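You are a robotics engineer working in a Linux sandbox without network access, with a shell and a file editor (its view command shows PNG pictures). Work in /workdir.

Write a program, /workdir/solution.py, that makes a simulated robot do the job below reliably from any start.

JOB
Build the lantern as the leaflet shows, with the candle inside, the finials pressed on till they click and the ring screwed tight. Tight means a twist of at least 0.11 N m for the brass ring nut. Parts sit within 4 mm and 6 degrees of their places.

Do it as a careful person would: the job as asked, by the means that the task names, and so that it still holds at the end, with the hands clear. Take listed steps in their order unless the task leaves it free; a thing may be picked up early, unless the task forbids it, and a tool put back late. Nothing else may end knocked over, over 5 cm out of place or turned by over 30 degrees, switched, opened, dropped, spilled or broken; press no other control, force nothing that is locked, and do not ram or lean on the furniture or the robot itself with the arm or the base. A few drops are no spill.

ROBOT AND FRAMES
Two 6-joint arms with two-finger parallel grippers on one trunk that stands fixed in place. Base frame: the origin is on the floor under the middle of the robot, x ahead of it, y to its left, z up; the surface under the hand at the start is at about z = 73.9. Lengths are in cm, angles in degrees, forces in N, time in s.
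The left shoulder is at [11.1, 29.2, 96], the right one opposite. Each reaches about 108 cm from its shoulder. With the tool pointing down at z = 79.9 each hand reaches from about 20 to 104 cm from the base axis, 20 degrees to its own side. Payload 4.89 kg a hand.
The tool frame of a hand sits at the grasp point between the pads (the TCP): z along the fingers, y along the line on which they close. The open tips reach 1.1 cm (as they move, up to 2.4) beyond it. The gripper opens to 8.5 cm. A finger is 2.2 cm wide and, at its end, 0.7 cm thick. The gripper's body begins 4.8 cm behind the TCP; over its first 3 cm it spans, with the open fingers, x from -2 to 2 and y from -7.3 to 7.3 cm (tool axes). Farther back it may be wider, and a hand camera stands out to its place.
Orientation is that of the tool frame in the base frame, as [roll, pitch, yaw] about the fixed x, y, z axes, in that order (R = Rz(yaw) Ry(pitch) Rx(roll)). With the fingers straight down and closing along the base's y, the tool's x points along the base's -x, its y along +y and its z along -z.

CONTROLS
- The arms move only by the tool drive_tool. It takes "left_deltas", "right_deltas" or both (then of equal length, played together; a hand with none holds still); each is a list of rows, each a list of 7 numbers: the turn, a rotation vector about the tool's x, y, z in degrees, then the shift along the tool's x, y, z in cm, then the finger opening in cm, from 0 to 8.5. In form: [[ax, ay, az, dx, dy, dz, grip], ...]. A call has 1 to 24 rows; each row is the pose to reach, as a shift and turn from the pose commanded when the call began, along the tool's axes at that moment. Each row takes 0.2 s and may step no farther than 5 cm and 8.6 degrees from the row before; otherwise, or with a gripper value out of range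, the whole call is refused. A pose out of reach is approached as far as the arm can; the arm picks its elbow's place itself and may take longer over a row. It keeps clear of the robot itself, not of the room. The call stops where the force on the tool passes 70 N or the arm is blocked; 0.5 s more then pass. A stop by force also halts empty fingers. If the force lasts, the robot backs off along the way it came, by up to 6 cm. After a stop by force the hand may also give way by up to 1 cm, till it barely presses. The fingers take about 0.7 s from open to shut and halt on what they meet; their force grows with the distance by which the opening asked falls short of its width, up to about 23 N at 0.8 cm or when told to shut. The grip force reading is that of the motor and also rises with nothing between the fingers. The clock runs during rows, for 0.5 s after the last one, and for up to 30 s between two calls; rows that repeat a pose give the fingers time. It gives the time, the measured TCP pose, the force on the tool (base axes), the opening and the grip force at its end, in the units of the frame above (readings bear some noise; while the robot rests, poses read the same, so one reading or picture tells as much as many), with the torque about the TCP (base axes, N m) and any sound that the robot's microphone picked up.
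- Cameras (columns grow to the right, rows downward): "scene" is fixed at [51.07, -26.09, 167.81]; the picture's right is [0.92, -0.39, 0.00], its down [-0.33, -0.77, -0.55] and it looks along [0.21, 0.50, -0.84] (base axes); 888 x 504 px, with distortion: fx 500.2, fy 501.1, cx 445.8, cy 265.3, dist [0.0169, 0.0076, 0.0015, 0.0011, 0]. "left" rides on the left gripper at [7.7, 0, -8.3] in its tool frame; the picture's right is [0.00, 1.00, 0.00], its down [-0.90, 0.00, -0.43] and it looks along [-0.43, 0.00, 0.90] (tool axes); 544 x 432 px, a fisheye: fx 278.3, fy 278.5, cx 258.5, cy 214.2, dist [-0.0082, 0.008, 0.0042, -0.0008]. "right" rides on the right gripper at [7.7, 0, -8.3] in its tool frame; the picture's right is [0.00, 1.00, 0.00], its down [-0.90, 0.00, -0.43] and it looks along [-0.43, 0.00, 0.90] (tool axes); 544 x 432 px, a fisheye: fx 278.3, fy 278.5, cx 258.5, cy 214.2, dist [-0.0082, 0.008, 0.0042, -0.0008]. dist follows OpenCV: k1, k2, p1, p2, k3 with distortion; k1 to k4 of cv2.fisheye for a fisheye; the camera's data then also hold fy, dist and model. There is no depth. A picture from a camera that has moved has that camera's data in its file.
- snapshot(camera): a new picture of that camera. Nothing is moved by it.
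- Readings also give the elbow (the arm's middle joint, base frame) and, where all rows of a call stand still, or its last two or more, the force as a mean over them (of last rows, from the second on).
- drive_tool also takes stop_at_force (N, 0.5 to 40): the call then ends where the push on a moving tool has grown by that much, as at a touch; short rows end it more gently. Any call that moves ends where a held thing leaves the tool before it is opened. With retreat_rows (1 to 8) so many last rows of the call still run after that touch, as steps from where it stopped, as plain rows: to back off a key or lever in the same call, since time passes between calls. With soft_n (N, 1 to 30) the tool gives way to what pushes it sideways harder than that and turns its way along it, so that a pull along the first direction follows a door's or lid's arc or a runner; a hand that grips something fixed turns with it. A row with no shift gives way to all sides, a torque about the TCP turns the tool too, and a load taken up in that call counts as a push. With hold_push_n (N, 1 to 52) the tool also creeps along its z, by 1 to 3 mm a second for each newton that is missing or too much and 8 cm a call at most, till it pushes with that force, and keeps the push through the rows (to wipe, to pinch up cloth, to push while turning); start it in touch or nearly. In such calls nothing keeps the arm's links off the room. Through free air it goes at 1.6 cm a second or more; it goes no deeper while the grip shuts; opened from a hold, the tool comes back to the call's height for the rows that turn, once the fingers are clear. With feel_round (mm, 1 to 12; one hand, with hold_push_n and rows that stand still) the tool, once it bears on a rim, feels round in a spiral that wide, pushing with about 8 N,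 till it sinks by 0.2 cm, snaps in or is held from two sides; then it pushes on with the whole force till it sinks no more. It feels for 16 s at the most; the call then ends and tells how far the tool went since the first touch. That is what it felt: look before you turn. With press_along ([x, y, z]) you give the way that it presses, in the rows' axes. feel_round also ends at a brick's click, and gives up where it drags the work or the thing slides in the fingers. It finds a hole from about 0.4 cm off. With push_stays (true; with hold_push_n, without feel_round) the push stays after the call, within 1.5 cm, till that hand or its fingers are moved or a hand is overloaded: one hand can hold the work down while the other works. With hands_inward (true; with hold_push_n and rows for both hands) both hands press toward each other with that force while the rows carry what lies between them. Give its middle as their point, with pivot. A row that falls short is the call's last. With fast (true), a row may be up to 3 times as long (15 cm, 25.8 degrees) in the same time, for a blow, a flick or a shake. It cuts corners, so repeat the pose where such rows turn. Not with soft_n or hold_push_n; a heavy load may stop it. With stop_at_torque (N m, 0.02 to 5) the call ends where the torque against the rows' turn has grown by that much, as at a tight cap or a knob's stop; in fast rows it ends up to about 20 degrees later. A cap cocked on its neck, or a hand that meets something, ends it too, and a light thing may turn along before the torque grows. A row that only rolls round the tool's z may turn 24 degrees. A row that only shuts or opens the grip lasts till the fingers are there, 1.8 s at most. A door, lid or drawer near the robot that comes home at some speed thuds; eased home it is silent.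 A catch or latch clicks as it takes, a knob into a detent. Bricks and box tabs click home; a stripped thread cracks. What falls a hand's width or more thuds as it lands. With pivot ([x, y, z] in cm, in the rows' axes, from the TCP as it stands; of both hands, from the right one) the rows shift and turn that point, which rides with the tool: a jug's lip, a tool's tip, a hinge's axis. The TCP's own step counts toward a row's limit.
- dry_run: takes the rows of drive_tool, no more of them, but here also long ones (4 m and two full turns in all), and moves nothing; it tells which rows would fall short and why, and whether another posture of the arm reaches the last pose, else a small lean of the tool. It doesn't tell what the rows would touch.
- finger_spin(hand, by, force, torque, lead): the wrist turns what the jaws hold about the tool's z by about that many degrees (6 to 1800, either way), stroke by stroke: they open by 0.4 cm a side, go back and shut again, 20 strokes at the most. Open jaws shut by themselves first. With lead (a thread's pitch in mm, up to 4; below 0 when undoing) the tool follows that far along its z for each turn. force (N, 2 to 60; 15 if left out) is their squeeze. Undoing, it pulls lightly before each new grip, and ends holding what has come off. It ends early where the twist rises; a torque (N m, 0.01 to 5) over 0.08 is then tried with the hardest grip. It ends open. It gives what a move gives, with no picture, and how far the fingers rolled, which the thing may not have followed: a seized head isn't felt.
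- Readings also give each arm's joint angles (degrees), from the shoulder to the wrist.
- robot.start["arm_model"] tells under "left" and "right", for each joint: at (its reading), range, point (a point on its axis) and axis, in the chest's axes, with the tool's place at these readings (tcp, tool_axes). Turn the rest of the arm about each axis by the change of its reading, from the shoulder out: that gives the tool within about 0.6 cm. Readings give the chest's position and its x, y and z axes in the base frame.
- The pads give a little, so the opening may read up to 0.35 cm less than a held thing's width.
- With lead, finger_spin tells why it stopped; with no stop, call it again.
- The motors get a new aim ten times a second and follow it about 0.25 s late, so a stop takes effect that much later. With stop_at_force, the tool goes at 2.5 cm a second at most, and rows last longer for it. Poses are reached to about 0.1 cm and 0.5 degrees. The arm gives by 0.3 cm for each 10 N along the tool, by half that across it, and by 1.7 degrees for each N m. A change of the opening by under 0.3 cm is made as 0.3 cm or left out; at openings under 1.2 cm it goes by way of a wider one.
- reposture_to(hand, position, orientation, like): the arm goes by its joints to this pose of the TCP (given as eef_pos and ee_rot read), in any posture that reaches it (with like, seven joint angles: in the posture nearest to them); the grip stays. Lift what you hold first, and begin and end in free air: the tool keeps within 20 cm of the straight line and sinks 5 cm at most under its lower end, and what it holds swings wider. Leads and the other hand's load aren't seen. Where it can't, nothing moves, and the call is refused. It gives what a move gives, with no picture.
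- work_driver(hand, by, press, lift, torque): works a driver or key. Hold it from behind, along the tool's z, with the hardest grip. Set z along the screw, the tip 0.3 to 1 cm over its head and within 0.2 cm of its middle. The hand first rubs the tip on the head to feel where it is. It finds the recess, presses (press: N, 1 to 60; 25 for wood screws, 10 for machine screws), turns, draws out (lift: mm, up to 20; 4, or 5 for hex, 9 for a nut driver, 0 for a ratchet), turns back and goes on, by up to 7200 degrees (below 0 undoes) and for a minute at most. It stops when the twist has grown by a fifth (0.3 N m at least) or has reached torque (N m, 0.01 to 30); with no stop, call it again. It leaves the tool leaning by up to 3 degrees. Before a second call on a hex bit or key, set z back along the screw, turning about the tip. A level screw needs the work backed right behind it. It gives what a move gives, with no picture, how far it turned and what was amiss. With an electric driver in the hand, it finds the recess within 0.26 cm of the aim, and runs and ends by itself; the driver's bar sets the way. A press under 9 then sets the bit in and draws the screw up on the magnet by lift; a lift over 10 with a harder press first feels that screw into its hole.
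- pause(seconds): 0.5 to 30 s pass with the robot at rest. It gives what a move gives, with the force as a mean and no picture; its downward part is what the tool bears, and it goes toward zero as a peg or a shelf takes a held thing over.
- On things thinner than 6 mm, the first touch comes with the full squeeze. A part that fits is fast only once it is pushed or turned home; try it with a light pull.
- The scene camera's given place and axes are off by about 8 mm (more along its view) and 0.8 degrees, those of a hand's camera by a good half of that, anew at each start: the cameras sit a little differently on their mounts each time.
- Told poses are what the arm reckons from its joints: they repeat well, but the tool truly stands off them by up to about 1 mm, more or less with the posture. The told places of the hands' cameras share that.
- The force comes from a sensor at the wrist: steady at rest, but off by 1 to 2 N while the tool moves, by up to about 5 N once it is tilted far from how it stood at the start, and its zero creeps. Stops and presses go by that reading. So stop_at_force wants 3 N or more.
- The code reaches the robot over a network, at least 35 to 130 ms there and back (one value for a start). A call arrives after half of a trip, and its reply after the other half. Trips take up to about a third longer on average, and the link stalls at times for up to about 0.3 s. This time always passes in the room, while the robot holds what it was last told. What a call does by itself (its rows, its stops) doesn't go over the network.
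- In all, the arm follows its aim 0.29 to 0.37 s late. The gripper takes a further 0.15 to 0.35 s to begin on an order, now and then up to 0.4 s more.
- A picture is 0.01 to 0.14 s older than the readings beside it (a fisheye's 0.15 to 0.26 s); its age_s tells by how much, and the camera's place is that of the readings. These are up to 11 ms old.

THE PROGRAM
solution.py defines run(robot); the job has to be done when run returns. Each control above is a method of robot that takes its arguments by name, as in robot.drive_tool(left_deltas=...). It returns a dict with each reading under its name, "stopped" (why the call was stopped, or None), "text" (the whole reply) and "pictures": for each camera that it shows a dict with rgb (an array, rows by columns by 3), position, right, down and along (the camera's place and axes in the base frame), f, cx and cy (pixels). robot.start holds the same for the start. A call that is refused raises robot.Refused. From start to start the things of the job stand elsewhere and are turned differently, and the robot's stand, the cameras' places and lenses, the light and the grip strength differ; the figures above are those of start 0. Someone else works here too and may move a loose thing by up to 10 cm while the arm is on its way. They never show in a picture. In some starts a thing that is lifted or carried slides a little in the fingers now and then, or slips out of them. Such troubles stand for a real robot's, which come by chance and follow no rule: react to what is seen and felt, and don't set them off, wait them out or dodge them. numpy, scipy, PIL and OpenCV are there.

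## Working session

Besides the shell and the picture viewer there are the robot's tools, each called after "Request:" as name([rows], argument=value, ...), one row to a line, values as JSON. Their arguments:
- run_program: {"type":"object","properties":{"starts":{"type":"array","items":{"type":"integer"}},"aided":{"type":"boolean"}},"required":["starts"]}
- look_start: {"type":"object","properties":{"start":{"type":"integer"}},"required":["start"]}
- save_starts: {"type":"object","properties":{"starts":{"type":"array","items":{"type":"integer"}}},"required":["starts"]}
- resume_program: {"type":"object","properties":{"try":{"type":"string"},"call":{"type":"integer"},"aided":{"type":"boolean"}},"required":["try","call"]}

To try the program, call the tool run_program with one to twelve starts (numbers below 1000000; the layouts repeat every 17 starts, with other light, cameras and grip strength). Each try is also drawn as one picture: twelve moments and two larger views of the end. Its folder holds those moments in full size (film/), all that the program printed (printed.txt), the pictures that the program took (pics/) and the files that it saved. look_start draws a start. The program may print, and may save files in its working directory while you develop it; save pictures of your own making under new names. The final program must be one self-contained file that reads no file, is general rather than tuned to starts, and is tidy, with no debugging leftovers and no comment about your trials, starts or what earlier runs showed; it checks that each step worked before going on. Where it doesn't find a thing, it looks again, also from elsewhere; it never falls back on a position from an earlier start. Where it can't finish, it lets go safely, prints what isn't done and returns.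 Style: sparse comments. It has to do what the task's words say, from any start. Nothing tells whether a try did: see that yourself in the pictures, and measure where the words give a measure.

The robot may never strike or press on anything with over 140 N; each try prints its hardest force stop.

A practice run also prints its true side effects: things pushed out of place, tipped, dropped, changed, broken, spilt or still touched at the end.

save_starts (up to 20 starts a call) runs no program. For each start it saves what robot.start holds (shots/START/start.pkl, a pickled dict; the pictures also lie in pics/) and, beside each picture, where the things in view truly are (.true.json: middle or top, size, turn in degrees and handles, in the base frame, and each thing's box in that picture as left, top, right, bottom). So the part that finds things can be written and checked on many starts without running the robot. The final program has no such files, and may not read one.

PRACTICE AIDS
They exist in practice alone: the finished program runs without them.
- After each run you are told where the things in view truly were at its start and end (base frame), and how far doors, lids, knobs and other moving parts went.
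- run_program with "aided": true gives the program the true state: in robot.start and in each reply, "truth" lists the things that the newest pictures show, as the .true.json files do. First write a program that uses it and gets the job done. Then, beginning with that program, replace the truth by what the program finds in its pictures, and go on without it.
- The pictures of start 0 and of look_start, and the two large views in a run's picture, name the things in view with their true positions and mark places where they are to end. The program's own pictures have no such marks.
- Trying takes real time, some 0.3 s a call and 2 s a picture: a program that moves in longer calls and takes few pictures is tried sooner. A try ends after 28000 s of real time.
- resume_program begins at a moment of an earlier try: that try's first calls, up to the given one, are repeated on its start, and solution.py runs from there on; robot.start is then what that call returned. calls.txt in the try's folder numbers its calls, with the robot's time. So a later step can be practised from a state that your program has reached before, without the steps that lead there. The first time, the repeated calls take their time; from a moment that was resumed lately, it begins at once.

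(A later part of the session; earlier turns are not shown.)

```bash
cd /workdir && ls && wc -l src/*.py && cat src/h_scout.py
```

```text
exp
pics
runs
shots
solution.py
src
src_036
src_038
src_040
start0
v
   254 src/a_geometry.py
   153 src/b_arm.py
   123 src/c_parts.py
   268 src/d_vision.py
   245 src/e_chart.py
   104 src/f_plan.py
   300 src/g_moves.py
   257 src/h_scout.py
   390 src/i_build.py
  2094 total


# ---------------------------------------------------------------- finding things

class Lost(Failed):
    """A thing is not where it was."""


class Scout(Arms):
    """Moves the arms about and keeps track of what is on the table."""

    def __init__(self, robot):
        super().__init__(robot)
        self.mounts = collections.defaultdict(Mount)
        self.load, self.grooved, self.parked = {}, set(), set()
        self.bench = Bench(Table([self.view(*item) for item in robot.start["pictures"].items()], TABLE_HEIGHT), [])

    def view(self, camera, picture):
        if camera in HANDS:
            return View(picture, self.mounts[camera], self.tool(camera), self.width(camera))
        view = View(picture, self.mounts[camera])
        for hand in HANDS:
            body = self.body(hand)
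            for pose, half, pad in zip(body.poses, body.halves, body.pads):
                view.mark(view.open_area, apply(pose, block(*half + pad)), 0)
        return view

    def snap(self, hand):
        return self.view(hand, self.robot.snapshot(camera=hand)["pictures"][hand])

    def body(self, hand, pad=0.0):
        return whole_arm(hand, self.joints(hand), self.carried(hand), pad)

    def carried(self, hand):
        width = round(self.width(hand), 1)
        if move := self.load.get(hand):
            return fingers(width, width).boxes + move.part.kind.shape.boxes.at(inv(move.grip), 0.6)
        return fingers(width, self.grip[hand]).boxes

    def space(self, hand):
        clutter = self.bench.clutter(*[move.part for move in self.load.values()])
        return Space(hand, self.bench.table, clutter + self.body(OTHER[hand], ELBOW_ROOM))

    def travel(self, hand, q, rest=0):
        if np.isnan(q).any():
            raise Blocked(f"the {hand} arm does not reach")
        self.parked.discard(hand)
        self.follow(hand, self.space(hand).route(self.joints(hand), q, self.carried(hand)), rest)

    def park(self, *hands):
        for hand in hands:
            if hand not in self.parked:
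                self.travel(hand, self.bench.home[hand])
                self.parked.add(hand)

    def go(self, hand, pose):
        self.park(OTHER[hand])
        self.travel(hand, joints_for(hand, pose), rest=1)

    def look(self, target, distance, earlier=(), hands=HANDS, novelty=3.0, upright=18.0):
        """A list with a view of the target, unlike the earlier ones, if a hand can take one."""
        sight = unit([-0.15, 0, 1])
        poses = aimed(LEANINGS, LENS + distance * sight, target)
        cost = (angle(poses[:, :3, :3] @ sight, -UP) / upright) ** 2
        cost[poses[:, 2, 3] < self.bench.table.height + 14] = np.inf
        for view in earlier:
            cost += novelty * (np.exp(-(gap(poses, view.tool)[1] / 45) ** 2)
                               + np.exp(-(angle(poses[:, 2, :3], view.tool[2, :3]) / 25) ** 2) / 2)
        empty = [hand for hand in hands if hand not in self.load]
        for hand in sorted(empty, key=lambda h: span(h, shift(*target)) + 12 * (h in self.parked)):
            self.park(OTHER[hand])
            q = joints_for(hand, poses)
            free = self.space(hand).best(q, cost + effort(q, self.joints(hand)) + strain(q), OPEN_HAND)
            for best in itertools.islice(free, 3):
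                with contextlib.suppress(Blocked):
                    self.travel(hand, q[best], rest=1)
                    if self.grip[hand] < WIDE_OPEN:
                        self.jaws(hand, WIDE_OPEN)
                    return [self.snap(hand)]
        return []

    def circle(self, target, distance, count, **how):
        views = []
        for _ in range(count):
            views += self.look(target, distance, views, novelty=5, **how)
        return views

    def sweep(self, earlier=()):
        """Views of the whole table, each hand taking its own side."""
        table, views = self.bench.table, []
        stations = (14, -3), (36, -3), (36, -1), (14, -1), (14, 1), (36, 1), (36, 3), (14, 3)
        for hand, (depth, side) in itertools.product(HANDS[::-1], stations):
            place = table.pose @ shift(depth - table.half[0], 0.24 * side * table.half[1])
            if hand == min(HANDS, key=lambda h: span(h, place)):
                views += self.look(place[:3, 3], 40, [*earlier, *views[-3:]], [hand], novelty=2)
        return views

    def survey(self):
        """Finds the large things, and by them the table's height and how the cameras sit; then the rest."""
        views = []
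        for _ in range(3):
            views += self.sweep(views)
            table, groups = find_large(views)
            if len(groups) == len(LARGE):
                break
        marks = [group[0].pose for group in groups if group[0].kind in (BASE, FRAME, POST_RACK)] or [table.pose]
        for hand in HANDS:
            mark = min(marks, key=lambda pose: span(hand, pose))
            views += self.circle(mark[:3, 3] + 2 * UP, 28.5, 4, hands=[hand])
        table, groups = find_large(views)
        if all(group[0].kind is not BASE for group in groups):
            raise Failed("the base is not in sight")
        things = calibrate(views, table, groups, [self.mounts[hand] for hand in HANDS])
        self.bench = Bench(Table(views, table.height), things, self.bench.home)
        self.search(views)

    def search(self, views, kinds=STEPS):
        """Takes stock from these views, and looks further while a thing of these kinds is missing."""
        def missing():
            return [kind for kind in self.bench.missing() if kind in kinds]

        for widely in (False, True):
            if widely and missing():
                views = self.sweep()
                track(self.bench, views)
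            chart = find_resting(self.bench, views, close=False)
            for kind in missing():
                traces = Traces(views, self.bench.table, self.bench.things, kind)
                for place in [*traces.places(), *chart.blind_spots()[:4 * widely]]:
                    if kind in missing():
                        find_near(self.bench, self.circle(place, 28, 5, upright=28), kind, 0.45 - 0.1 * widely)
        self.find_grooves(views)

    def review(self):
        """Takes stock of all the loose parts anew."""
        views = self.sweep()
        track(self.bench, views)
        for thing in self.bench.loose(*STEPS):
            self.bench.strike(thing)
        self.search(views)

    def find_grooves(self, views):
        """Tells how the posts are turned; one that is set in the wrong way round counts as loose."""
        for post in [post for post in self.bench.all(POST) if post not in self.grooved]:
            close = []
            for _ in range(8):
                votes = groove_votes(views + close, post, self.bench.near(post.centre, 15, post))
                if np.diff(np.sort(votes))[-1] > 1.9:
                    break
                close += self.look(apply(post.pose, [0, 0, 9]), 27, close, novelty=8, upright=45)
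            post.pose, views = post.pose @ QUARTERS[votes.argmax()], views + close
            if not post.tilted:
                self.grooved.add(post)
            if votes.argmax() and post in self.bench.built:
                self.bench.built.remove(post)


def find_large(views):
    """The table and, roughly, the large things on it, each with the parts that it holds."""
    table = Table(views, TABLE_HEIGHT)
    chart, groups = Chart(views, table), []
    for kind in LARGE:
        for thing in chart.guesses(kind)[:1]:
            chart.explain(thing)
            groups.append([thing] + [Thing(RACKS[kind], thing.pose @ slot) for slot in kind.seats if kind in RACKS])
    return table, groups


def calibrate(views, table, groups, mounts):
    things = sum(groups, [])
    marks = [thing for thing in things if thing.kind is not LEAFLET]
    plays = [sliding(*group) for group in groups] + [Play([mount], [0.6] * 6, np.eye(4)) for mount in mounts]
    plays.append(Play(things + [table], [0, 0, 2, 0, 0, 0], np.eye(4)))
    fit(views, marks, plays, things, (16, 14, 12, 10, 8, 6, 4, 4), rough=True)
    for thing in things:
        if thing.kind is LEAFLET:
            fit(views, [thing], [sliding(thing)], things, (12, 8, 6, 4), rough=True)
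        if thing.kind is BASE:
            turn_to_fit(views, [thing], things)
    fit(views, marks, plays, things, (3, 2, 2, 2))
    return things


def turn_to_fit(views, group, others):
    """Gives a group the quarter turn about its first thing that suits the views best."""
    quarter, merits = group[0].pose @ QUARTERS[1] @ inv(group[0].pose), []
    for count in range(8):
        if count < 4:
            merits.append(support([Edges(view, thing, others) for view in views for thing in group]))
        elif count - 4 == np.argmax(merits):
            return
        for thing in group:
            thing.pose = quarter @ thing.pose


def track(bench, views):
    """Follows the lantern and the racks, and strikes out the parts that the views show to be gone."""
    for group in bench.groups():
        first, others = group[0], [thing for thing in bench.things if thing not in group]
        spot = Spot(views, first.centre, others)
        if spot.shows_gone(first):
            for guess in Chart(views, bench.table, others).guesses(first.kind)[:1]:
                for thing in group[::-1]:
                    thing.pose = guess.pose @ inv(first.pose) @ thing.pose
                fit(spot.views, [first], [sliding(*group)], bench.things, (12, 8, 6, 4), rough=True)
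                turn_to_fit(spot.views, group, bench.things)
        if len(spot.views) > 1:
            fit(spot.views, group, [sliding(*group)], bench.things, (8, 6, 4, 3), rough=True)
            fit(spot.views, group, [sliding(*group)], bench.things, (3, 2))
    for thing in bench.all(*STEPS):
        if Spot(views, thing.centre, [other for other in bench.things if other is not thing]).shows_gone(thing):
            bench.strike(thing)


def find_resting(bench, views, close):
    """Enters the missing things that rest on the table, in their racks or in their seats."""
    for kind in bench.missing():
        seats = [bench.base.pose @ seat for seat in bench.seats(kind) if kind is bench.step() is not RING]
        for count, slot in enumerate(seats + bench.free_slots(kind)):
            thing = Thing(kind, slot)
            play = Play([thing], [0.2, 0.2, 0, 2, 2, 3], slot)
            merit = Spot(views, thing.centre, bench.things).rate(thing, play, (3, 2))
            if merit > 0.55 and kind in bench.missing():
                bench.things.append(thing)
                if count < len(seats):
                    thing.pose = slot
                    bench.built.append(thing)
    chart, tried = Chart(views, bench.table, bench.things), []
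    while bench.missing() and (patches := [patch for patch in chart.patches() if patch[0] not in tried]):
        tried += [window for window, _ in patches]
        found = [Spot(views, middle + UP, bench.things).identify(chart, window, bench.missing())
                 for window, middle in patches]
        for merit, thing in sorted(found, key=lambda pair: -pair[0]):
            likely = thing and merit > (0.48 if close else 0.52 + thing.upset) + 0.045 * min(thing.kind.shape.radius, 6)
            if likely and thing.kind in bench.missing():
                bench.things.append(thing)
                chart.explain(thing)
    return chart


def find_near(bench, views, kind, least):
    """Enters a missing thing from close views, however it lies."""
    find_resting(bench, views, close=kind in ROUND)
    if kind in bench.missing():
        find_fallen(bench, views, kind, least)
    if kind in bench.missing() and kind not in ROUND:
        find_resting(bench, views, close=True)


def find_fallen(bench, views, kind, least):
    """Enters a missing thing that lies on or leans against others."""
    traces = Traces(views, bench.table, bench.things, kind)
    if thing := max([(least, None), *map(traces.best, traces.places())], key=lambda pair: pair[0])[1]:
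        if kind is FRAME and thing.pose[2, 2] < 0:
            thing.pose = thing.pose @ REVERSED[FRAME]
        thing.level(bench.table)
        bench.things.append(thing)
```

```bash
cd /workdir && cat src/d_vision.py | sed -n 1,260p; cat exp/t50.py; cat exp/plot.py
```

```text
# ---------------------------------------------------------------- seeing

TABLE_HEIGHT = 74.0  # a first guess; the survey measures it


class Mount:
    """How a camera truly sits against its told place, and the table's tint in it."""

    def __init__(self):
        self.pose, self.tint = np.eye(4), None


class View:
    def __init__(self, picture, mount, tool=None, opening=WIDE_OPEN):
        self.picture, self.mount, self.tool, self.opening = picture, mount, tool, opening
        u, _, vt = np.linalg.svd(np.c_[picture["right"], picture["down"], picture["along"]])
        self.told = shift(*picture["position"])
        self.told[:3, :3] = u @ vt
        light = cv2.GaussianBlur((picture["rgb"] / np.float32(255)) ** 2.2, (0, 0), 0.6)
        red, blue = light[..., 0], light[..., 2]
        bluish = (blue > 1.13 * red) & (blue > 0.05)
        if mount.tint is None and bluish.mean() > 0.03:
            mount.tint = np.median(light[bluish] / blue[bluish, None], axis=0)
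        self.balanced = light / (np.float32([0.6, 0.75, 1]) if mount.tint is None else mount.tint)
        bare = abs(np.log((self.balanced[..., 0] + 0.003) / (blue + 0.002))) < 0.4
        self.bare = ndimage.binary_dilation(ndimage.binary_opening(bare)).astype(np.uint8)

    @property
    def pose(self):
        return self.told @ self.mount.pose

    @property
    def eye(self):
        return self.pose[:3, 3]

    def project(self, points):
        picture, local = self.picture, apply(inv(self.pose), points)
        k, flat, depth = picture.get("dist", np.zeros(5)), local[..., :2], local[..., 2:]
        if picture.get("model") == "fisheye":
            t = np.arctan2(norm(flat)[..., None], depth)
            s = np.minimum(t * t, 3.0)
            flat = unit(flat) * t * (1 + s * (k[0] + s * (k[1] + s * (k[2] + s * k[3]))))
        else:
            flat = flat / np.maximum(depth, 0.1)
            s = np.minimum(norm(flat)[..., None] ** 2, 3.0)
            skew = np.array([k[3], k[2]])
            flat = flat * (1 + s * (k[0] + s * (k[1] + s * k[4])) + 2 * (flat @ skew)[..., None]) + s * skew
        return flat * [picture["f"], picture.get("fy", picture["f"])] + [picture["cx"], picture["cy"]]

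    def open_area(self):
        """Pixels that show neither the picture's rim nor the robot."""
        area = np.zeros(self.bare.shape, np.uint8)
        area[5:-5, 5:-5] = 1
        if self.tool is not None:
            rows, columns = np.indices(area.shape)
            area[np.hypot(columns - self.picture["cx"], rows - self.picture["cy"]) > 1.1 * self.picture["f"]] = 0
            for solid in fingers(*[round(self.opening, 1)] * 2).solids:
                self.mark(area, apply(self.tool, solid.corners), 0)
        return area

    def mark(self, area, corners, value):
        hull = cv2.convexHull(self.project((corners[:, None] + corners) / 2).reshape(-1, 2).astype(np.int32))
        cv2.fillConvexPoly(area, hull, value)
        cv2.polylines(area, [hull], True, value, 8)

    def shows(self, pixels):
        return sample(self.open_area, pixels, cv2.INTER_NEAREST) > 0

    def on_table(self, pixels):
        return sample(self.bare, pixels, cv2.INTER_NEAREST) > 0

    def coloured(self, colour):
        """Pixels that may show a thing of this colour."""
        light = cv2.GaussianBlur(self.balanced, (0, 0), 1) + 0.002
        red, yellow = np.log(light[..., 0] / light[..., 1]), np.log(light[..., 1] / light[..., 2])
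        if colour == "dark":
            return np.uint8(red > np.maximum(yellow + 0.04, 0.4))
        return np.uint8((yellow > np.maximum(red, 0.62 * HUES[colour][1])) | (self.picture["rgb"][..., 0] > 245))

    def foremost(self, things):
        """For each pixel of a hand's camera, the number of the thing that it should show, and how far off that is."""
        picture, (high, wide) = self.picture, self.bare.shape
        lens = np.array([[picture["f"], 0, picture["cx"]], [0, picture["fy"], picture["cy"]], [0, 0, 1]])
        pixels = np.dstack(np.meshgrid(np.arange(0.5, wide, 2), np.arange(0.5, high, 2)))
        flat = cv2.fisheye.undistortPoints(pixels.reshape(-1, 1, 2), lens, np.array(picture["dist"], float))[:, 0]
        ends = apply(self.pose, 150 * unit(np.c_[flat, np.ones(len(flat))]))
        depths = 150 * np.float32([thing.entry(self.eye, ends).reshape(pixels.shape[:2]) for thing in things])
        numbers = np.where(depths.min(0) < 150, depths.argmin(0), -1)
        return [image.repeat(2, 0).repeat(2, 1) for image in (numbers, depths.min(0))]

    def silhouette(self, things):
        mask = np.zeros_like(self.bare)
        for thing in things:
            if not thing.hides(self.eye, apply(self.pose, [-200 * UP]))[0]:
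                mask |= paint(mask.shape, thing, self.project, self.eye)
        return mask


def paint(size, thing, project, eye=None):
    """The silhouette of a thing as seen from the eye, or from far above."""
    shape, eye = thing.kind.shape, apply(inv(thing.pose), thing.centre + 1000 * UP if eye is None else eye)
    mask, through = np.zeros(size, np.uint8), shape.cuts if thing.kind in (FRAME, PANEL) else []
    for piece in shape.solids + through:
        rim = project(apply(thing.pose, piece.contour(eye)))
        cv2.fillPoly(mask, [(rim * 16).astype(np.int32)], int(piece not in through), shift=4)
    return mask


def sample(image, pixels, how=cv2.INTER_LINEAR):
    flat = pixels.reshape(-1, 2).astype(np.float32)
    rows = np.pad(flat, ((0, 256 - len(flat) % 256), (0, 0))).reshape(-1, 256, 2)
    values = cv2.remap(image, rows, None, how, borderMode=cv2.BORDER_REPLICATE).reshape(-1, *image.shape[2:])
    return values[:len(flat)].reshape(pixels.shape[:-1] + image.shape[2:])


class Table:
    """The blue top. Its x runs away from the robot, and walls stand at its far side and its left end."""

    def __init__(self, views, height):
        cells = np.dstack([*np.mgrid[10:170:0.5, -150:150:0.5], np.full((320, 600), height)])
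        votes = 0
        for view in views:
            pixels = view.project(cells)
            plain = (angle(view.eye - cells, UP) < 68) & (sample(view.balanced, pixels)[..., 0] > 0.015)
            votes = votes + view.shows(pixels) * plain * np.where(view.on_table(pixels), 3, -1)
        labels, count = ndimage.label(ndimage.binary_closing(ndimage.binary_opening(votes > 0, iterations=3),
                                                             iterations=5))
        if not count:
            raise Failed("the table is not in sight")
        top = ndimage.binary_fill_holes(labels == 1 + np.bincount(labels.ravel())[1:].argmax())
        rim = cells[top & ~ndimage.binary_erosion(top)]

        def straightness(yaw):
            x, y, _ = apply(turn(z=-yaw), rim).T
            return sum((np.bincount((v - v.min()).astype(int)) ** 2).sum() for v in (x, y))

        way = turn(z=max(np.arange(-45, 45, 0.25), key=straightness))
        way = max(way @ QUARTERS, key=lambda T: np.ptp(rim @ T[:3, 1]) + rim.mean(0) @ T[:3, 0])
        low, high = np.percentile(apply(inv(way), rim), (3, 97), axis=0)
        self.pose, self.half = way @ shift(*(low + high) / 2), (high - low)[:2] / 2

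    @property
    def height(self):
        return self.pose[2, 3]

    def boxes(self, pad=0.0):
        x, y = self.half
        clouds = [block(x + 2, y + 2, (-70, 0)), block((x, x + 50), 200, 150), block(200, (y, y + 50), 150)]
        return Boxes.around(clouds, (pad, 0, 0)).at(self.pose)

    def grid(self, step):
        x, y = self.half
        return np.array([self.pose @ shift(a, b) for a in np.arange(-x, x, step) for b in np.arange(-y, y, step)])

    def inset(self, points):
        """How far points lie inside the table's edges."""
        return (self.half - abs(apply(inv(self.pose), points)[..., :2])).min(-1)


class Edges:
    """The edges of a thing that should show in a view, and where the picture has them."""

    def __init__(self, view, thing, others=(), silhouette=None):
        self.view, self.thing, self.silhouette = view, thing, silhouette
        points, steps = thing.kind.shape.outline(apply(inv(thing.pose), view.eye))
        world = apply(thing.pose, points)
        use = np.flatnonzero(view.shows(view.project(world)))
        for other in others:
            if other is not thing:
                use = use[~other.hides(view.eye, world[use])]
        self.points, self.steps = points[use], steps[use]

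    def search(self, reach):
        view, pose = self.view, self.thing.pose
        self.world = apply(pose, self.points)
        self.pixels = view.project(self.world)
        along = (view.project(apply(pose, self.points + self.steps / 100)) - self.pixels) * 100
        self.across, self.length = unit(along)[:, ::-1] * [1, -1], np.minimum(norm(along) / 3, 1)
        offsets = np.arange(-reach - 1, reach + 1.1, 0.5)
        probes = self.pixels[:, None] + self.across[:, None] * offsets[:, None]
        profile = np.maximum(sample(view.balanced, probes, cv2.INTER_CUBIC), 0)
        change = profile[:, 2:] - profile[:, :-2]
        slope = norm(change * [0.6, 0.8, 1]) * 116 / (profile.mean((1, 2))[:, None] + 0.003) ** 0.545
        if self.silhouette is not None:
            outer = sample(self.silhouette, self.pixels + 3 * self.across, cv2.INTER_NEAREST) == 0
            bare = ndimage.gaussian_filter1d(view.on_table(probes) * 100.0, 2)
            slope = (bare[:, 2:] - bare[:, :-2]) * outer[:, None]
        elif self.thing.kind in ROUND:
            # Shading and shadows mislead on round things; their hue against the table does not.
            glare = np.maximum(profile @ [0.25, 0, -0.25], 0).max(1)[:, None, None]
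            hue = ndimage.gaussian_filter1d(np.log(profile + glare + 0.003) @ [-0.5, -0.5, 1], 1)
            backed = view.on_table(self.pixels + self.across * (reach + 2))
            slope[backed] = 190 * (hue[:, 2:] - hue[:, :-2])[backed] - 6
        middle = slope[:, 1:-1]
        peaks = (middle >= slope[:, 2:]) & (middle > slope[:, :-2]) & (middle > 6)
        merit = np.sqrt(peaks * abs(middle)) * np.exp(-(offsets[2:-2] / reach) ** 2)
        best = merit.argmax(1)
        before, peak, after = (slope[np.arange(len(best)), best + k] for k in range(3))
        bend = np.minimum(before - 2 * peak + after, -1e-6)
        self.miss = offsets[best + 2] + np.clip(0.25 * (before - after) / bend, -1, 1)
        self.weight = self.length * peaks.any(1) * np.minimum(peak / 25, 1) ** 2
        return self

    def keep_moving(self, ways):
        """Keeps the edges that tell of a shift along one of these ways."""
        telling = abs(self.search(2).rates(np.eye(4))[:, :3] @ ways.T).max(1) > 2
        self.points, self.steps = self.points[telling], self.steps[telling]

    def rates(self, frame):
        """Pixels across the edges for each cm and degree that the thing moves in a frame."""
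        probes = self.view.project(self.world[:, None] + np.eye(3) / 1000) - self.pixels[:, None]
        slope = (probes * self.across[:, None]).sum(-1) * 1000
        return np.c_[slope @ frame[:3, :3], np.radians(np.cross(self.world - frame[:3, 3], slope)) @ frame[:3, :3]]


class Play:
    """Things, or a camera's mount, that may shift and turn together in a frame, by about these cm and degrees."""

    def __init__(self, movers, spread, frame=None):
        self.movers, self.spread, self.total = movers, np.array(spread) + 1e-4, np.zeros(6)
        self.frame = shift(*movers[0].centre) if frame is None else frame

    def rates(self, edges):
        if edges.view.mount in self.movers:
            return -edges.rates(edges.view.pose)
        return edges.rates(self.frame) if edges.thing in self.movers else np.zeros((len(edges.points), 6))

    def move(self, step):
        self.total += step
        for mover in self.movers:
            mover.pose = self.frame @ shift(*step[:3]) @ turn(*step[3:]) @ inv(self.frame) @ mover.pose


def sliding(*things):
    return Play(things, [1, 1, 0, 0, 0, 0 if things[0].kind.twins is ALL_ROUND and things[0].pose[2, 2] > 0.99 else 20])


def fit(views, things, plays, others=(), reaches=(5, 3, 2, 2), rough=False):
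    """Moves what has play till the things' edges lie on those in the pictures; gives how well each thing's do.

    A rough fit goes by the outlines against the table alone."""
    prior = np.hstack([play.spread for play in plays]) ** -2.0
    for count, reach in enumerate(reaches):
        if count % 2 == 0:
            masks = [view.silhouette({*things, *others}) if rough else None for view in views]
            found = [Edges(view, thing, others, mask) for view, mask in zip(views, masks) for thing in things]
        found = [edges.search(reach) for edges in found if len(edges.points) > 5]
        if not found:
            break
        rates = np.vstack([np.hstack([play.rates(edges) for play in plays]) for edges in found])
        miss, weight = np.hstack([e.miss for e in found]), np.hstack([e.weight for e in found])
        total, step = np.hstack([play.total for play in plays]), np.zeros(len(prior))
        for scale in reach * np.array([0.6, 0.45, 0.35, 0.3, 0.25, 0.25]):
            trusted = rates.T * (weight / (1 + ((miss - rates @ step) / scale) ** 2) ** 2)
            step = np.linalg.solve(trusted @ rates + np.diag(prior), trusted @ miss - prior * total)
        for play, part in zip(plays, step.reshape(-1, 6)):
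            play.move(part)
exec(open('/workdir/exp/plot.py').read())
D=collections.defaultdict(list)
def tab(e): t=Table.__new__(Table);t.pose,t.half=e['table'];t.doubt=0;return t
for f in sorted(glob.glob('runs/0[34]*_start*/log.pkl')):
    run=f.split('/')[1];L=log(run)
    if len(L)<20 or L[0]['things']: continue
    t0,t1=tab(L[0]),tab(L[-1]);W=t1.boxes();W=Boxes(W.poses[1:],W.halves[1:],W.pads[1:]*0)
    c=[arm_boxes(e['hand'],q[None])[0].clearance(W,20.)[0] if np.isfinite(q:=joints_for(e['hand'],e['T'])).all() else 20 for e in L]
    D[int(run.split('start')[1])%17].append((run,t0,t1,min(c[:16]),min(c[16:])))
pickle.dump({k:[(r[0],(r[2].pose,r[2].half)) for r in v] for k,v in D.items()},open('exp/tables.pkl','wb'))
for k,R in sorted(D.items()):
    F=inv(R[0][2].pose);ends=lambda t:np.array([apply(F@t.pose,[t.half[0],0,0])[0],apply(F@t.pose,[-t.half[0],t.half[1],0])[1]])
    m=np.median([ends(r[2]) for r in R],0);a=np.array([ends(r[1])-m for r in R]);b=np.array([ends(r[2])-m for r in R])
    print(k,'half',R[0][2].half.round(),'first far',a[:,0].round().astype(int),'left',a[:,1].round().astype(int),'final',abs(b).max(0).round(1),'room',round(min(r[3] for r in R),1),round(min(r[4] for r in R),1))
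exec(open('/workdir/exp/ld.py').read())
KINDS={k.name:k for k in (BASE,LEAFLET,*RACKS,*STEPS)}
def world(s):
    F=pickle.load(open('/workdir/exp/found.pkl','rb'))[s]
    t=Table.__new__(Table);t.pose,t.half=F['table']
    return t,[Thing(KINDS[n],P) for n,P in F['things']]
def draw(t,things,label='',S=3.2,extra=()):
    im=np.full((int(105*S),int(200*S),3),255,np.uint8)
    px=lambda p:np.c_[(90-p[:,1])*S,(135-p[:,0])*S]
    cv2.fillConvexPoly(im,cv2.convexHull(px(apply(t.pose,block(*t.half,0))).astype(np.int32)),(190,210,240))
    col=dict(dark=(90,40,20),pale=(220,170,60),white=(255,255,255),brass=(255,0,0),oak=(150,120,80))
    for a in sorted(things,key=lambda a:a.centre[2]):
        im[paint(im.shape[:2],a,px)>0]=col[a.kind.colour]
    for a in extra: cv2.polylines(im,[cv2.convexHull(px(apply(a.pose,a.kind.shape.corners)).astype(np.int32))],True,(0,160,0),1)
    for y in(-42,42): cv2.circle(im,tuple(px(np.array([[6,y]]))[0].astype(int)),int(87*S),(0,0,0),1)
    cv2.putText(im,str(label),(5,15),0,.5,(0,0,0));return im
if __name__=='__main__' and sys.argv[0].endswith('plot.py'):
    mont([draw(*world(s),s) for s in pickle.load(open('exp/found.pkl','rb'))],'v/a.png',4)
def log(run): return pickle.load(open(f'/workdir/runs/{run}/log.pkl','rb'))
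def state(e):
    t=Table.__new__(Table);t.pose,t.half=e['table'];th=[Thing(KINDS[n],P.copy()) for n,P,_ in e['things']]
    b=Bench(t,th,Bench(t,[]).home);b.built=[a for a,x in zip(th,e['things']) if x[2]];return b
def views(L,idx):
    mt={}
    for h,(P,tint) in L[-1]['mt'].items(): mt[h]=Mount();mt[h].pose,mt[h].tint=P,tint
    out=[]
    for i in idx:
        e=L[i];p=dict(e['pic']);p['rgb']=cv2.imdecode(p['rgb'],1);out.append(View(p,mt[e['hand']],e['T'],e['grip']))
    return out
def over(v,things=(),sc=1.,others=(),label='',crop=None):
    im=cv2.resize(v.picture['rgb'],None,fx=sc,fy=sc,interpolation=cv2.INTER_CUBIC if sc>1 else cv2.INTER_AREA)
    for t in things:
        for p in (v.project(apply(t.pose,Edges(v,t,others).points))+.5)*sc: cv2.circle(im,tuple(p.astype(int)),int(sc>1.5),(0,255,0),-1)
    if crop is not None:
        c=(v.project(crop[0])*sc).astype(int);r=crop[1];im=np.pad(im,((r,r),(r,r),(0,0)));c=np.clip(c,0,[im.shape[1]-2*r,im.shape[0]-2*r]);im=im[c[1]:c[1]+2*r,c[0]:c[0]+2*r].copy()
    cv2.putText(im,str(label),(4,14),0,.5,(255,255,0));return im
```

```bash
cd /workdir && cat src/b_arm.py src/f_plan.py; sed -n 1,135p src/g_moves.py
```

```text
# ---------------------------------------------------------------- the robot's build

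MIRROR = {"left": np.diag([1.0, -1.0, 1.0, 1.0]), "right": np.eye(4)}
SHOULDER = np.array([6.0, -42.0, 96.0])
UPPER_ARM, FOREARM, WRIST, WRIST_OFFSET, HAND_LENGTH = 42.5, 39.2, 10.0, 13.4, 24.2
JOINT_LOW = np.array([-100, -50, 14, -55, 17, -171])
JOINT_HIGH = np.array([54, 108, 124, 255, 163, 171])
WIDE_OPEN = 8.5
LINKS = (Boxes.around([block(0, (13.8, 13.8), (8, UPPER_ARM))], 6.5),
         Boxes.around([block(0, (-0.5, 15.5), 0), block(0, (0.7, 0.7), (0, FOREARM))], (7.0, 5.5)),
         Boxes.around([block(1.3, (-3, 6), 1.3), block(1.3, (12.1, 14.7), 3.3)], 4.0))
HAND_BODY = (Boxes.around([block(1.3, 1.3, (-28, -11)), block((-5.6, -3), 1.7, (-12.2, -8.3)),
                           block((3, 7.5), 0.6, (-12.6, -9.8))], (3.7, 0.5, 0.5))
             + Boxes.around([block(1.35, 1.35, 1.35)], 0.6).at(shift(8.07, 0, -10.03) @ turn(y=-25.5)))


def joints_for(hand, poses):
    """Joint angles for a stack of tool poses; nan where the arm can't take the pose."""
    T = MIRROR[hand] @ poses @ MIRROR[hand]
    wrist = T[..., :3, 3] - HAND_LENGTH * T[..., :3, 2] - SHOULDER
    with np.errstate(invalid="ignore"):
        out = np.sqrt(norm(wrist[..., :2]) ** 2 - WRIST_OFFSET ** 2)
        pan = np.arctan2(wrist[..., 1], wrist[..., 0]) - np.arctan2(WRIST_OFFSET, out)
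        M = turns(2, -np.degrees(pan)) @ T @ DOWN
        pitch, sway = np.arctan2(M[..., 0, 2], M[..., 2, 2]), np.arcsin(M[..., 1, 2])
        out, high = out - WRIST * np.cos(pitch), wrist[..., 2] + WRIST * np.sin(pitch)
        elbow = np.arccos((out ** 2 + high ** 2 - UPPER_ARM ** 2 - FOREARM ** 2) / (2 * UPPER_ARM * FOREARM))
    lift = np.arctan2(out, high) - np.arctan2(FOREARM * np.sin(elbow), UPPER_ARM + FOREARM * np.cos(elbow))
    q = np.degrees(np.stack([pan, lift, elbow, lift + elbow - pitch, np.pi / 2 + sway,
                             -np.arctan2(M[..., 1, 0], M[..., 1, 1])], axis=-1))
    return np.where(((q >= JOINT_LOW) & (q <= JOINT_HIGH)).all(-1, keepdims=True), q, np.nan)


def link_frames(hand, q):
    """Upper arm, forearm, wrist (as of a right arm, mirrored for the left) and tool."""
    upper = shift(*SHOULDER) @ turns(2, q[..., 0]) @ turns(1, q[..., 1])
    fore = upper @ shift(z=UPPER_ARM) @ turns(1, q[..., 2])
    wrist = fore @ shift(z=FOREARM) @ turns(1, 90 - q[..., 3])
    tool = (wrist @ (shift(0, WRIST_OFFSET, WRIST) @ turn(y=-90)) @ turns(0, 90 - q[..., 4]) @ turns(2, -q[..., 5])
            @ (DOWN @ shift(z=HAND_LENGTH) @ MIRROR[hand]))
    return [MIRROR[hand] @ frame for frame in (upper, fore, wrist, tool)]


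def tool_at(hand, q):
    return link_frames(hand, q)[3]


def fingertip(opening):
    """How far the fingers reach beyond the TCP."""
    return np.interp(opening, (2.5, 3.8, 5.0, 7.0, 8.5), (2.4, 2.3, 2.13, 1.68, 1.1))


@functools.cache
def fingers(width, opening):
    """The room that the fingers take between two openings."""
    solids = [block(2.0, 3.8, (-9.3, -4.8))]
    for half, thick, back, front in ((1.1, 0.7, 0.6, 0.0), (1.1, 1.3, 3.9, 0.6), (1.4, 3.1, 5.3, 3.8)):
        swept = np.vstack([block(half, (w / 2, w / 2 + thick), (fingertip(w) - back, fingertip(w) - front))
                           for w in (width, opening)])
        solids += [swept, swept * [1, -1, 1]]
    links = [block(2.0, (w / 2 + 0.2, w / 2 + 3.3), (-5.0, fingertip(w) - 4.3)) for w in (width, opening)]
    knuckle = np.vstack([block(2.0, (1.0, 6.7 + opening / 10), (-9.3, -5.0))] + links)
    return Shape(solids + [knuckle, knuckle * [1, -1, 1]])


def arm_boxes(hand, q):
    """The arm down to the hand's body, and the room between that body and its own forearm."""
    upper, fore, wrist, body = (boxes.at(frame) for boxes, frame in zip(LINKS + (HAND_BODY,), link_frames(hand, q)))
    room = np.min([separation(body.poses[:, k], body.halves[k], fore.poses[:, 1], fore.halves[1]) - body.pads[k]
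                   for k in (0, 3)], axis=0)
    return upper + fore + wrist + body, room - fore.pads[1]


def whole_arm(hand, q, carried, pad):
    boxes = arm_boxes(hand, q[None])[0] + carried.at(tool_at(hand, q[None]))
    return Boxes(boxes.poses[0], boxes.halves, boxes.pads + pad)


class Dropped(Failed):
    """The held part left the fingers."""


class Arms:
    def __init__(self, robot):
        self.robot, self.reply = robot, robot.start
        self.grip = {hand: min(self.width(hand), WIDE_OPEN) for hand in HANDS}
        self.heard = ""

    def read(self, hand, name):
        return np.array(self.reply[f"{hand}_{name}"], float)

    def width(self, hand):
        return float(self.read(hand, "grip_width"))

    def joints(self, hand):
        return np.delete(self.read(hand, "joint angles"), 2)

    def tool(self, hand):
        roll, pitch, yaw = self.read(hand, "ee_rot")
        return shift(*self.read(hand, "eef_pos")) @ turn(z=yaw) @ turn(y=pitch) @ turn(x=roll)

    def call(self, control, **arguments):
        try:
            self.reply = getattr(self.robot, control)(**arguments)
        except self.robot.Refused as refusal:
            raise Failed(f"a move was refused: {refusal}") from None
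        self.heard += str(self.reply.get("heard", ""))

    def drive(self, hand, poses, rest=0, **options):
        """Takes the tool through the poses; tells why it stopped early, if it did."""
        poses = list(poses) + [poses[-1]] * rest
        size = int(np.ceil(len(poses) / np.ceil(len(poses) / 23)))
        for first in range(0, len(poses), size):
            here, part = self.tool(hand), poses[first:first + size]
            steps = [inv(here) @ T for T in between(here, part[0], 4.9, 8.5) + part[1:]]
            rows = [[*turn_of(T).tolist(), *T[:3, 3].tolist(), float(self.grip[hand])] for T in steps]
            self.call("drive_tool", **{f"{hand}_deltas": rows}, **options)
            stopped = self.reply["stopped"] or ""
            if "left the tool" in stopped:
                raise Dropped("a part slipped out of the fingers")
            if "blocked" in stopped or "limit" in stopped:
                raise Failed(f"the {hand} arm did not get there: {stopped}")
            if stopped:
                return stopped
            distance, swing = gap(self.tool(hand), part[-1])
            if any("out of reach" in key for key in self.reply) and (distance > 1 or swing > 4):
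                raise Failed(f"the {hand} arm fell short")
        return None

    def line(self, hand, goal, step=2.0, **options):
        return self.drive(hand, between(self.tool(hand), goal, step, 8.0), **options)

    def follow(self, hand, route, rest=0):
        """Goes by the joints from corner to corner of a route, easing at each."""
        poses = []
        for a, b in zip(route, route[1:]):
            share = np.linspace(0, 1, 61)
            tools = tool_at(hand, a + share[:, None] * (b - a))
            length, swing = gap(tools[1:], tools[:-1])
            effort = np.r_[0, np.cumsum(np.maximum(length / 4.7, swing / 8.2))]
            if effort[-1] > 0.02:
                steps = np.cumsum([0.5] + [1] * int(effort[-1]) + [0.4, 0.1])
                share = np.interp(steps / steps[-1] * effort[-1], effort, share)
                poses += list(tool_at(hand, a + share[:, None] * (b - a)))
        if poses:
            self.drive(hand, poses, rest)

    def jaws(self, hand, opening):
        self.grip[hand] = opening
        self.drive(hand, [self.tool(hand)], rest=1)
        return self.width(hand)


# ---------------------------------------------------------------- planning

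LENS = np.array([7.7, 0.0, -8.3])
OPEN_HAND = fingers(0, WIDE_OPEN).boxes
BERTH = 1.6  # kept from things while travelling
ELBOW_ROOM = 4.5  # kept from the other arm besides


def leanings(tilts, around, yaws):
    """Tool orientations that lean from straight down."""
    ways = [(tilt, way) for tilt in tilts for way in (range(0, 360, around) if tilt else [0])]
    return np.vstack([turn(z=way) @ turn(y=tilt) @ turns(2, np.arange(0.0, 360, yaws) - way) @ DOWN
                      for tilt, way in ways])


LEANINGS = leanings((0, 15, 30, 45, 60), 30, 30)


def aimed(orientations, point, target):
    """The tool poses that bring a point of the tool to the target."""
    poses = orientations.copy()
    poses[..., :3, 3] = target - orientations[..., :3, :3] @ point
    return poses


def effort(a, b):
    """Roughly the seconds that a move between two postures takes."""
    return norm((a - b) / [16, 22, 36, 60, 38, 40])


class Blocked(Failed):
    """The arm has no way to a pose."""


class Space:
    """Where one hand may go."""

    def __init__(self, hand, table, clutter):
        self.hand, self.floor = hand, table.height + 0.06
        self.close = table.boxes(-1.0) + clutter.at(np.eye(4), 0.1)
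        self.wide = table.boxes(BERTH) + clutter.at(np.eye(4), BERTH)

    def room(self, q, carried, wide=False):
        """Clearance for a stack of postures; carried are the boxes of fingers and load in the tool's frame."""
        room, good = np.full(len(q), -9.0), np.flatnonzero(~np.isnan(q[:, 0]))
        for part in np.array_split(good, len(good) // 400 + 1) if len(good) else ():
            body, own = arm_boxes(self.hand, q[part])
            body = body + carried.at(tool_at(self.hand, q[part]))
            lowest = (body.poses[..., 2, 3] - (abs(body.poses[..., 2, :3]) * body.halves).sum(-1) - body.pads).min(1)
            clear = body.clearance(self.wide if wide else self.close, 1.0)
            room[part] = np.where(lowest > self.floor, np.minimum(own, clear), np.minimum(clear, -1))
        return room

    def best(self, q, cost, carried, wide=True):
        """Indices of the free postures, the cheapest first."""
        order = np.argsort(cost)[:np.isfinite(cost).sum()]
        for first in range(0, len(order), 60):
            part = order[first:first + 60]
            yield from part[self.room(q[part], carried, wide) >= 0]

    def raised(self, q):
        """Postures above this one, drawn toward the shoulder where the arm is too short."""
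        tool = tool_at(self.hand, q)
        inward = unit((MIRROR[self.hand][:3, :3] @ SHOULDER - tool[:3, 3]) * [1, 1, 0])
        yield q
        for height in (3, 6, 10, 14, 19, 24, 30):
            tries = joints_for(self.hand, np.array([shift(*UP * height + inward * d) @ tool for d in range(0, 24, 2)]))
            yield from tries[abs(tries[:, 5] - q[5]) < 60][:1]

    def route(self, start, goal, carried):
        ends = np.array([start, goal])
        tight, places = self.room(ends, carried, True), tool_at(self.hand, ends)[:, :3, 3]

        def free(a, b):
            q = np.linspace(a, b, 3 + int(14 * effort(a, b)))
            away = norm(tool_at(self.hand, q)[:, None, :3, 3] - places)
            return (self.room(q, carried, True) > np.minimum(tight + 0.15 * away, 0).min(1) - 0.3).all()

        nodes = [start, goal, *list(self.raised(start))[1:], *list(self.raised(goal))[1:]]
        chance, known = np.random.default_rng(0), {}
        for extra in (0, 10, 20, 40, 60):
            for share, height in chance.random((extra, 2)):
                q = start + share * (goal - start)
                aloft = [q[0], 15, 85, 110, 90, q[5]] + chance.uniform(-1, 1, 6) * [20, 25, 20, 30, 30, 15]
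                q = np.clip(q + np.sqrt(height) * (aloft - q), JOINT_LOW + 3, JOINT_HIGH - 3)
                if self.room(q[None], carried, True)[0] > 0:
                    nodes.append(q)
            climb = np.maximum(tool_at(self.hand, np.array(nodes))[:, 2, 3] - places[:, 2].max(), 0)
            cost = effort(np.array(nodes)[:, None], np.array(nodes)) + 0.4 + (climb[:, None] ** 2 + climb ** 2) / 100
            while True:
                for (i, j), passable in known.items():
                    cost[i, j] = cost[j, i] = cost[i, j] * passable
                before = dijkstra(cost, indices=1, return_predecessors=True)[1]
                if before[0] < 0:
                    break
                path = [0]
                while path[-1] != 1:
                    path.append(before[path[-1]])
                legs = [leg for leg in zip(path, path[1:]) if leg not in known]
                if all(known.setdefault((i, j), free(nodes[i], nodes[j])) for i, j in legs):
                    return [nodes[i] for i in path]
        raise Blocked(f"no free way for the {self.hand} arm")


class Hold:
    """Grips at one place of a part: tool poses in its frame, tilted about the line on which the fingers close.

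    A pad entry tells where the place lies on the pads: off their middle, and behind their ends."""

    def __init__(self, kind, place, yaws, width, opening, tilts, pads, cost=0.0, seats=True):
        self.width, self.opening, self.seats = width, opening, seats
        self.boxes = fingers(width, opening).boxes
        grips = list(itertools.product(yaws, tilts, pads + [(-off, depth) for off, depth in pads if off]))
        poses = np.array([place @ turn(z=yaw) @ DOWN @ turn(y=tilt) @ shift(off, 0, depth - fingertip(width))
                          for yaw, tilt, (off, depth) in grips])
        costs = np.array([cost + 0.4 / min(depth, 1.1 - abs(off)) + 0.2 / depth for _, _, (off, depth) in grips])
        palm = HAND_BODY + Boxes.around([block(2.0, 7.3, (-9.3, -4.8))], 0.3)
        free = palm.at(poses).clearance(kind.shape.boxes) > 0
        free &= [fingers(width + 0.7, opening).distance(apply(inv(T), kind.shape.corners)).min() > 0 for T in poses]
        self.poses, self.costs = poses[free], costs[free]


def fan(limit, step):
    return np.arange(-limit, limit + 1, step)


def lying(kind, height):
    """A level frame on the axis of a lying part, its y across it."""
    return placed(inv(kind.rests[1]) @ turn(z=90), UP * height)


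SIDES = (0, 90, 180, 270)
ASKEW, MORE_ASKEW = (-25, 25, 155, 205), (-55, 55, 125, 235)
HOLDS = {
    BASE: [Hold(BASE, shift(0, -3.96, 1.85), (0, 180), 4.5, 6.2, fan(30, 10), [(0, 0.6), (0.5, 0.4)])],
    CANDLE: [Hold(CANDLE, shift(z=2.8), [0], 3.8, 5.8, fan(75, 15), [(0, 1.1), (0.2, 0.7)])],
    POST: [Hold(POST, shift(z=11), SIDES, 2.2, 3.8, fan(90, 10), [(0, 1.6), (0, 0.9), (0.4, 0.6)]),
           *[Hold(POST, shift(z=z), SIDES, 2.2, 3.8, fan(150, 15), [(0, 0.8)], 1, False) for z in (2.4, 5.3, 8.2)],
           Hold(POST, shift(z=13.7), SIDES, 0.8, 1.8, fan(105, 15), [(0, 0.7)], 2, False),
           Hold(POST, shift(z=0.1), SIDES, 1.2, 2.2, fan(180, 15), [(0, 0.7)], 2, False)],
    PANEL: [Hold(PANEL, shift(z=8.9), [0], 0.6, 2.2, fan(40, 8), [(0, 1.5), (0, 0.8)]),
            *[Hold(PANEL, shift(2.4, 0, z), (0, 180), 0.6, 2.2, fan(180, 20), [(0, 0.8)], 1, False)
              for z in (1.5, 5.5, 9)],
            *[Hold(PANEL, shift(z=z), [90], 7.4, 8.5, fan(140, 10), [(0, 0.8), (0, 0.22), (0.9, 0.13)], 1, False)
              for z in (2, 4.5, 7, 9.5)]],
    FRAME: [Hold(FRAME, shift(0, 4.46, 0.5), (0, 180), 3.1, 5.0, fan(24, 8), [(0, 0.38), (0.4, 0.28), (0.7, 0.22)])],
    FINIAL: [Hold(FINIAL, shift(z=1.25), [0], 2.1, 3.4, fan(136, 8), [(0, 0.85), (0.3, 0.6), (0.33, 0.48)]),
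             Hold(FINIAL, lying(FINIAL, 1.15), ASKEW, 2.3, 3.6, fan(48, 12), [(0, 0.9), (0.6, 0.6)], 1, False),
             Hold(FINIAL, lying(FINIAL, 1.15), MORE_ASKEW, 2.5, 3.8, fan(48, 12), [(0, 0.9), (0.6, 0.6)], 4, False)],
    ROOF: [Hold(ROOF, shift(z=4.4), [0], 2.4, 4.4, fan(30, 10), [(0, 0.7)]),
           Hold(ROOF, shift(z=4.4), [0], 2.4, 4.4, fan(96, 8), [(0.4, 0.7), (0.5, 0.35)], 1),
           *[Hold(ROOF, shift(x, 0, 0.95), [0], 6.8, 8.5, fan(150, 15), [(0, 0.8), (0.5, 0.6)], 1, False)
             for x in (-1, 1)]],
    RING: [Hold(RING, shift(z=3.6), [0], 0.55, 3.0, [0], [(0, 1.6)]),
           Hold(RING, lying(RING, 0.1), (0, 180), 2.3, 4.4, fan(45, 9), [(0, 0.9), (0, 0.42), (0.15, 0.55)], 0, False),
           Hold(RING, lying(RING, 0.1), ASKEW, 2.3, 3.6, fan(45, 9), [(0.15, 0.55), (0.6, 0.7)], 2, False)],
}
LANTERN = Boxes.around([block(7.2, 7.2, (0, 2.4)), block(6, 6, (0, 17))])
HOVER = 5.0
STANDING_DROP = 1.4  # the fingers reach below the ring's foot while they stand it up
Move = collections.namedtuple("Move", "cost part hand hold grip goal seats", defaults=[None] * 5)


def strain(q):
    """A cost for postures near the ends of the joints' ranges."""
    slack = np.minimum(q - JOINT_LOW, JOINT_HIGH - q) / [10, 10, 16, 15, 25, 15]
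    return np.nan_to_num((np.maximum(1 - slack, 0) ** 2).sum(-1) * 2, nan=np.inf)


class Stop:
    """A pose of a part on its way, with the cost and the best twin for each grip of each hand there."""

    def __init__(self, spaces, kind, pose, seat=False):
        self.pose, part, lift = pose, Thing(kind, pose), kind.fit + 2.5 if seat else HOVER
        self.grips, costs, twins = [], [], []
        for space, hold in itertools.product(spaces, HOLDS[kind]):
            tools = pose @ kind.twins @ hold.poses[:, None]
            lean, skew = angle(tools[..., :3, 2], -UP), abs(tools[..., 2, 1])
            usable = (lean < 105) & (skew < (0.8 if part.tilted else 0.3)) & (hold.seats or not seat)
            camera_under = np.maximum(-tools[..., 2, 0], 0) ** 2
            cost = np.where(usable, lean / 40 + 8 * skew + 13 * seat * camera_under, np.inf)
            way = [shift(z=height) @ tools for height in (0, lift, *np.arange(1.5, lift - 1, 2.5))]
            for count, poses in enumerate(way + [part.backed(tools, back) for back in (2, HOVER) if part.tilted]):
                live = np.isfinite(cost)
                q = joints_for(space.hand, poses[live])
                room = space.room(q, hold.boxes)
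                cost[live] += np.where(room > (0 if seat else -0.5), (room < 0) * (2 - 10 * room), np.inf)
                if count < 2:
                    cost[live] += strain(q) / 2 + np.maximum(1 - room, 0) ** 2
            self.grips += [(space.hand, hold, grip) for grip in hold.poses]
            costs.append(cost.min(1) + hold.costs / 2)
            twins.append(kind.twins[cost.argmin(1)])
        self.costs, self.twins = np.hstack(costs), np.vstack(twins)


class Bench:
    """What stands where on the table, and how to get a part from one place to another."""

    def __init__(self, table, things, home=None):
        self.table, self.things, self.built, self.shunned = table, things, [], []
        self.home = home or {hand: self.home_of(hand) for hand in HANDS}

    def home_of(self, hand):
        """The posture in which an arm waits while the other one works."""
        q = np.array([[pan, -12, 112, 100, 90, 0] for pan in range(-15, 50, 5)], float)
        return q[arm_boxes(hand, q)[0].clearance(self.table.boxes() + self.clutter(), 4.0).argmax()]

    def space(self, hand, but):
        """Where a hand may work: not at or just under the waiting arm."""
        waiting = whole_arm(OTHER[hand], self.home[OTHER[hand]], OPEN_HAND, ELBOW_ROOM + 1)
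        return Space(hand, self.table, self.clutter(but) + waiting + waiting.at(shift(z=-8)))

    def all(self, *kinds):
        return [thing for thing in self.things if thing.kind in kinds]

    def loose(self, *kinds):
        return [thing for thing in self.all(*kinds) if thing not in self.built]

    @property
    def base(self):
        return self.all(BASE)[0]

    def missing(self):
        return [kind for kind in (BASE, *STEPS) if len(self.all(kind)) < max(len(kind.seats), 1)]

    def near(self, place, reach, but=None):
        return [thing for thing in self.things if thing is not but and thing.distance(place) < reach]

    def groups(self):
        """The base and the racks, each with what it holds."""
        def holds(rack, part):
            return part.kind is RACKS[rack.kind] and gap(rack.pose @ rack.kind.seats, part.pose)[0].min() < 1

        racks = [[rack] + [part for part in self.loose(*STEPS) if holds(rack, part)] for rack in self.all(*RACKS)]
        return [[self.base, *self.built], *racks]

    def free_slots(self, kind, but=None):
```

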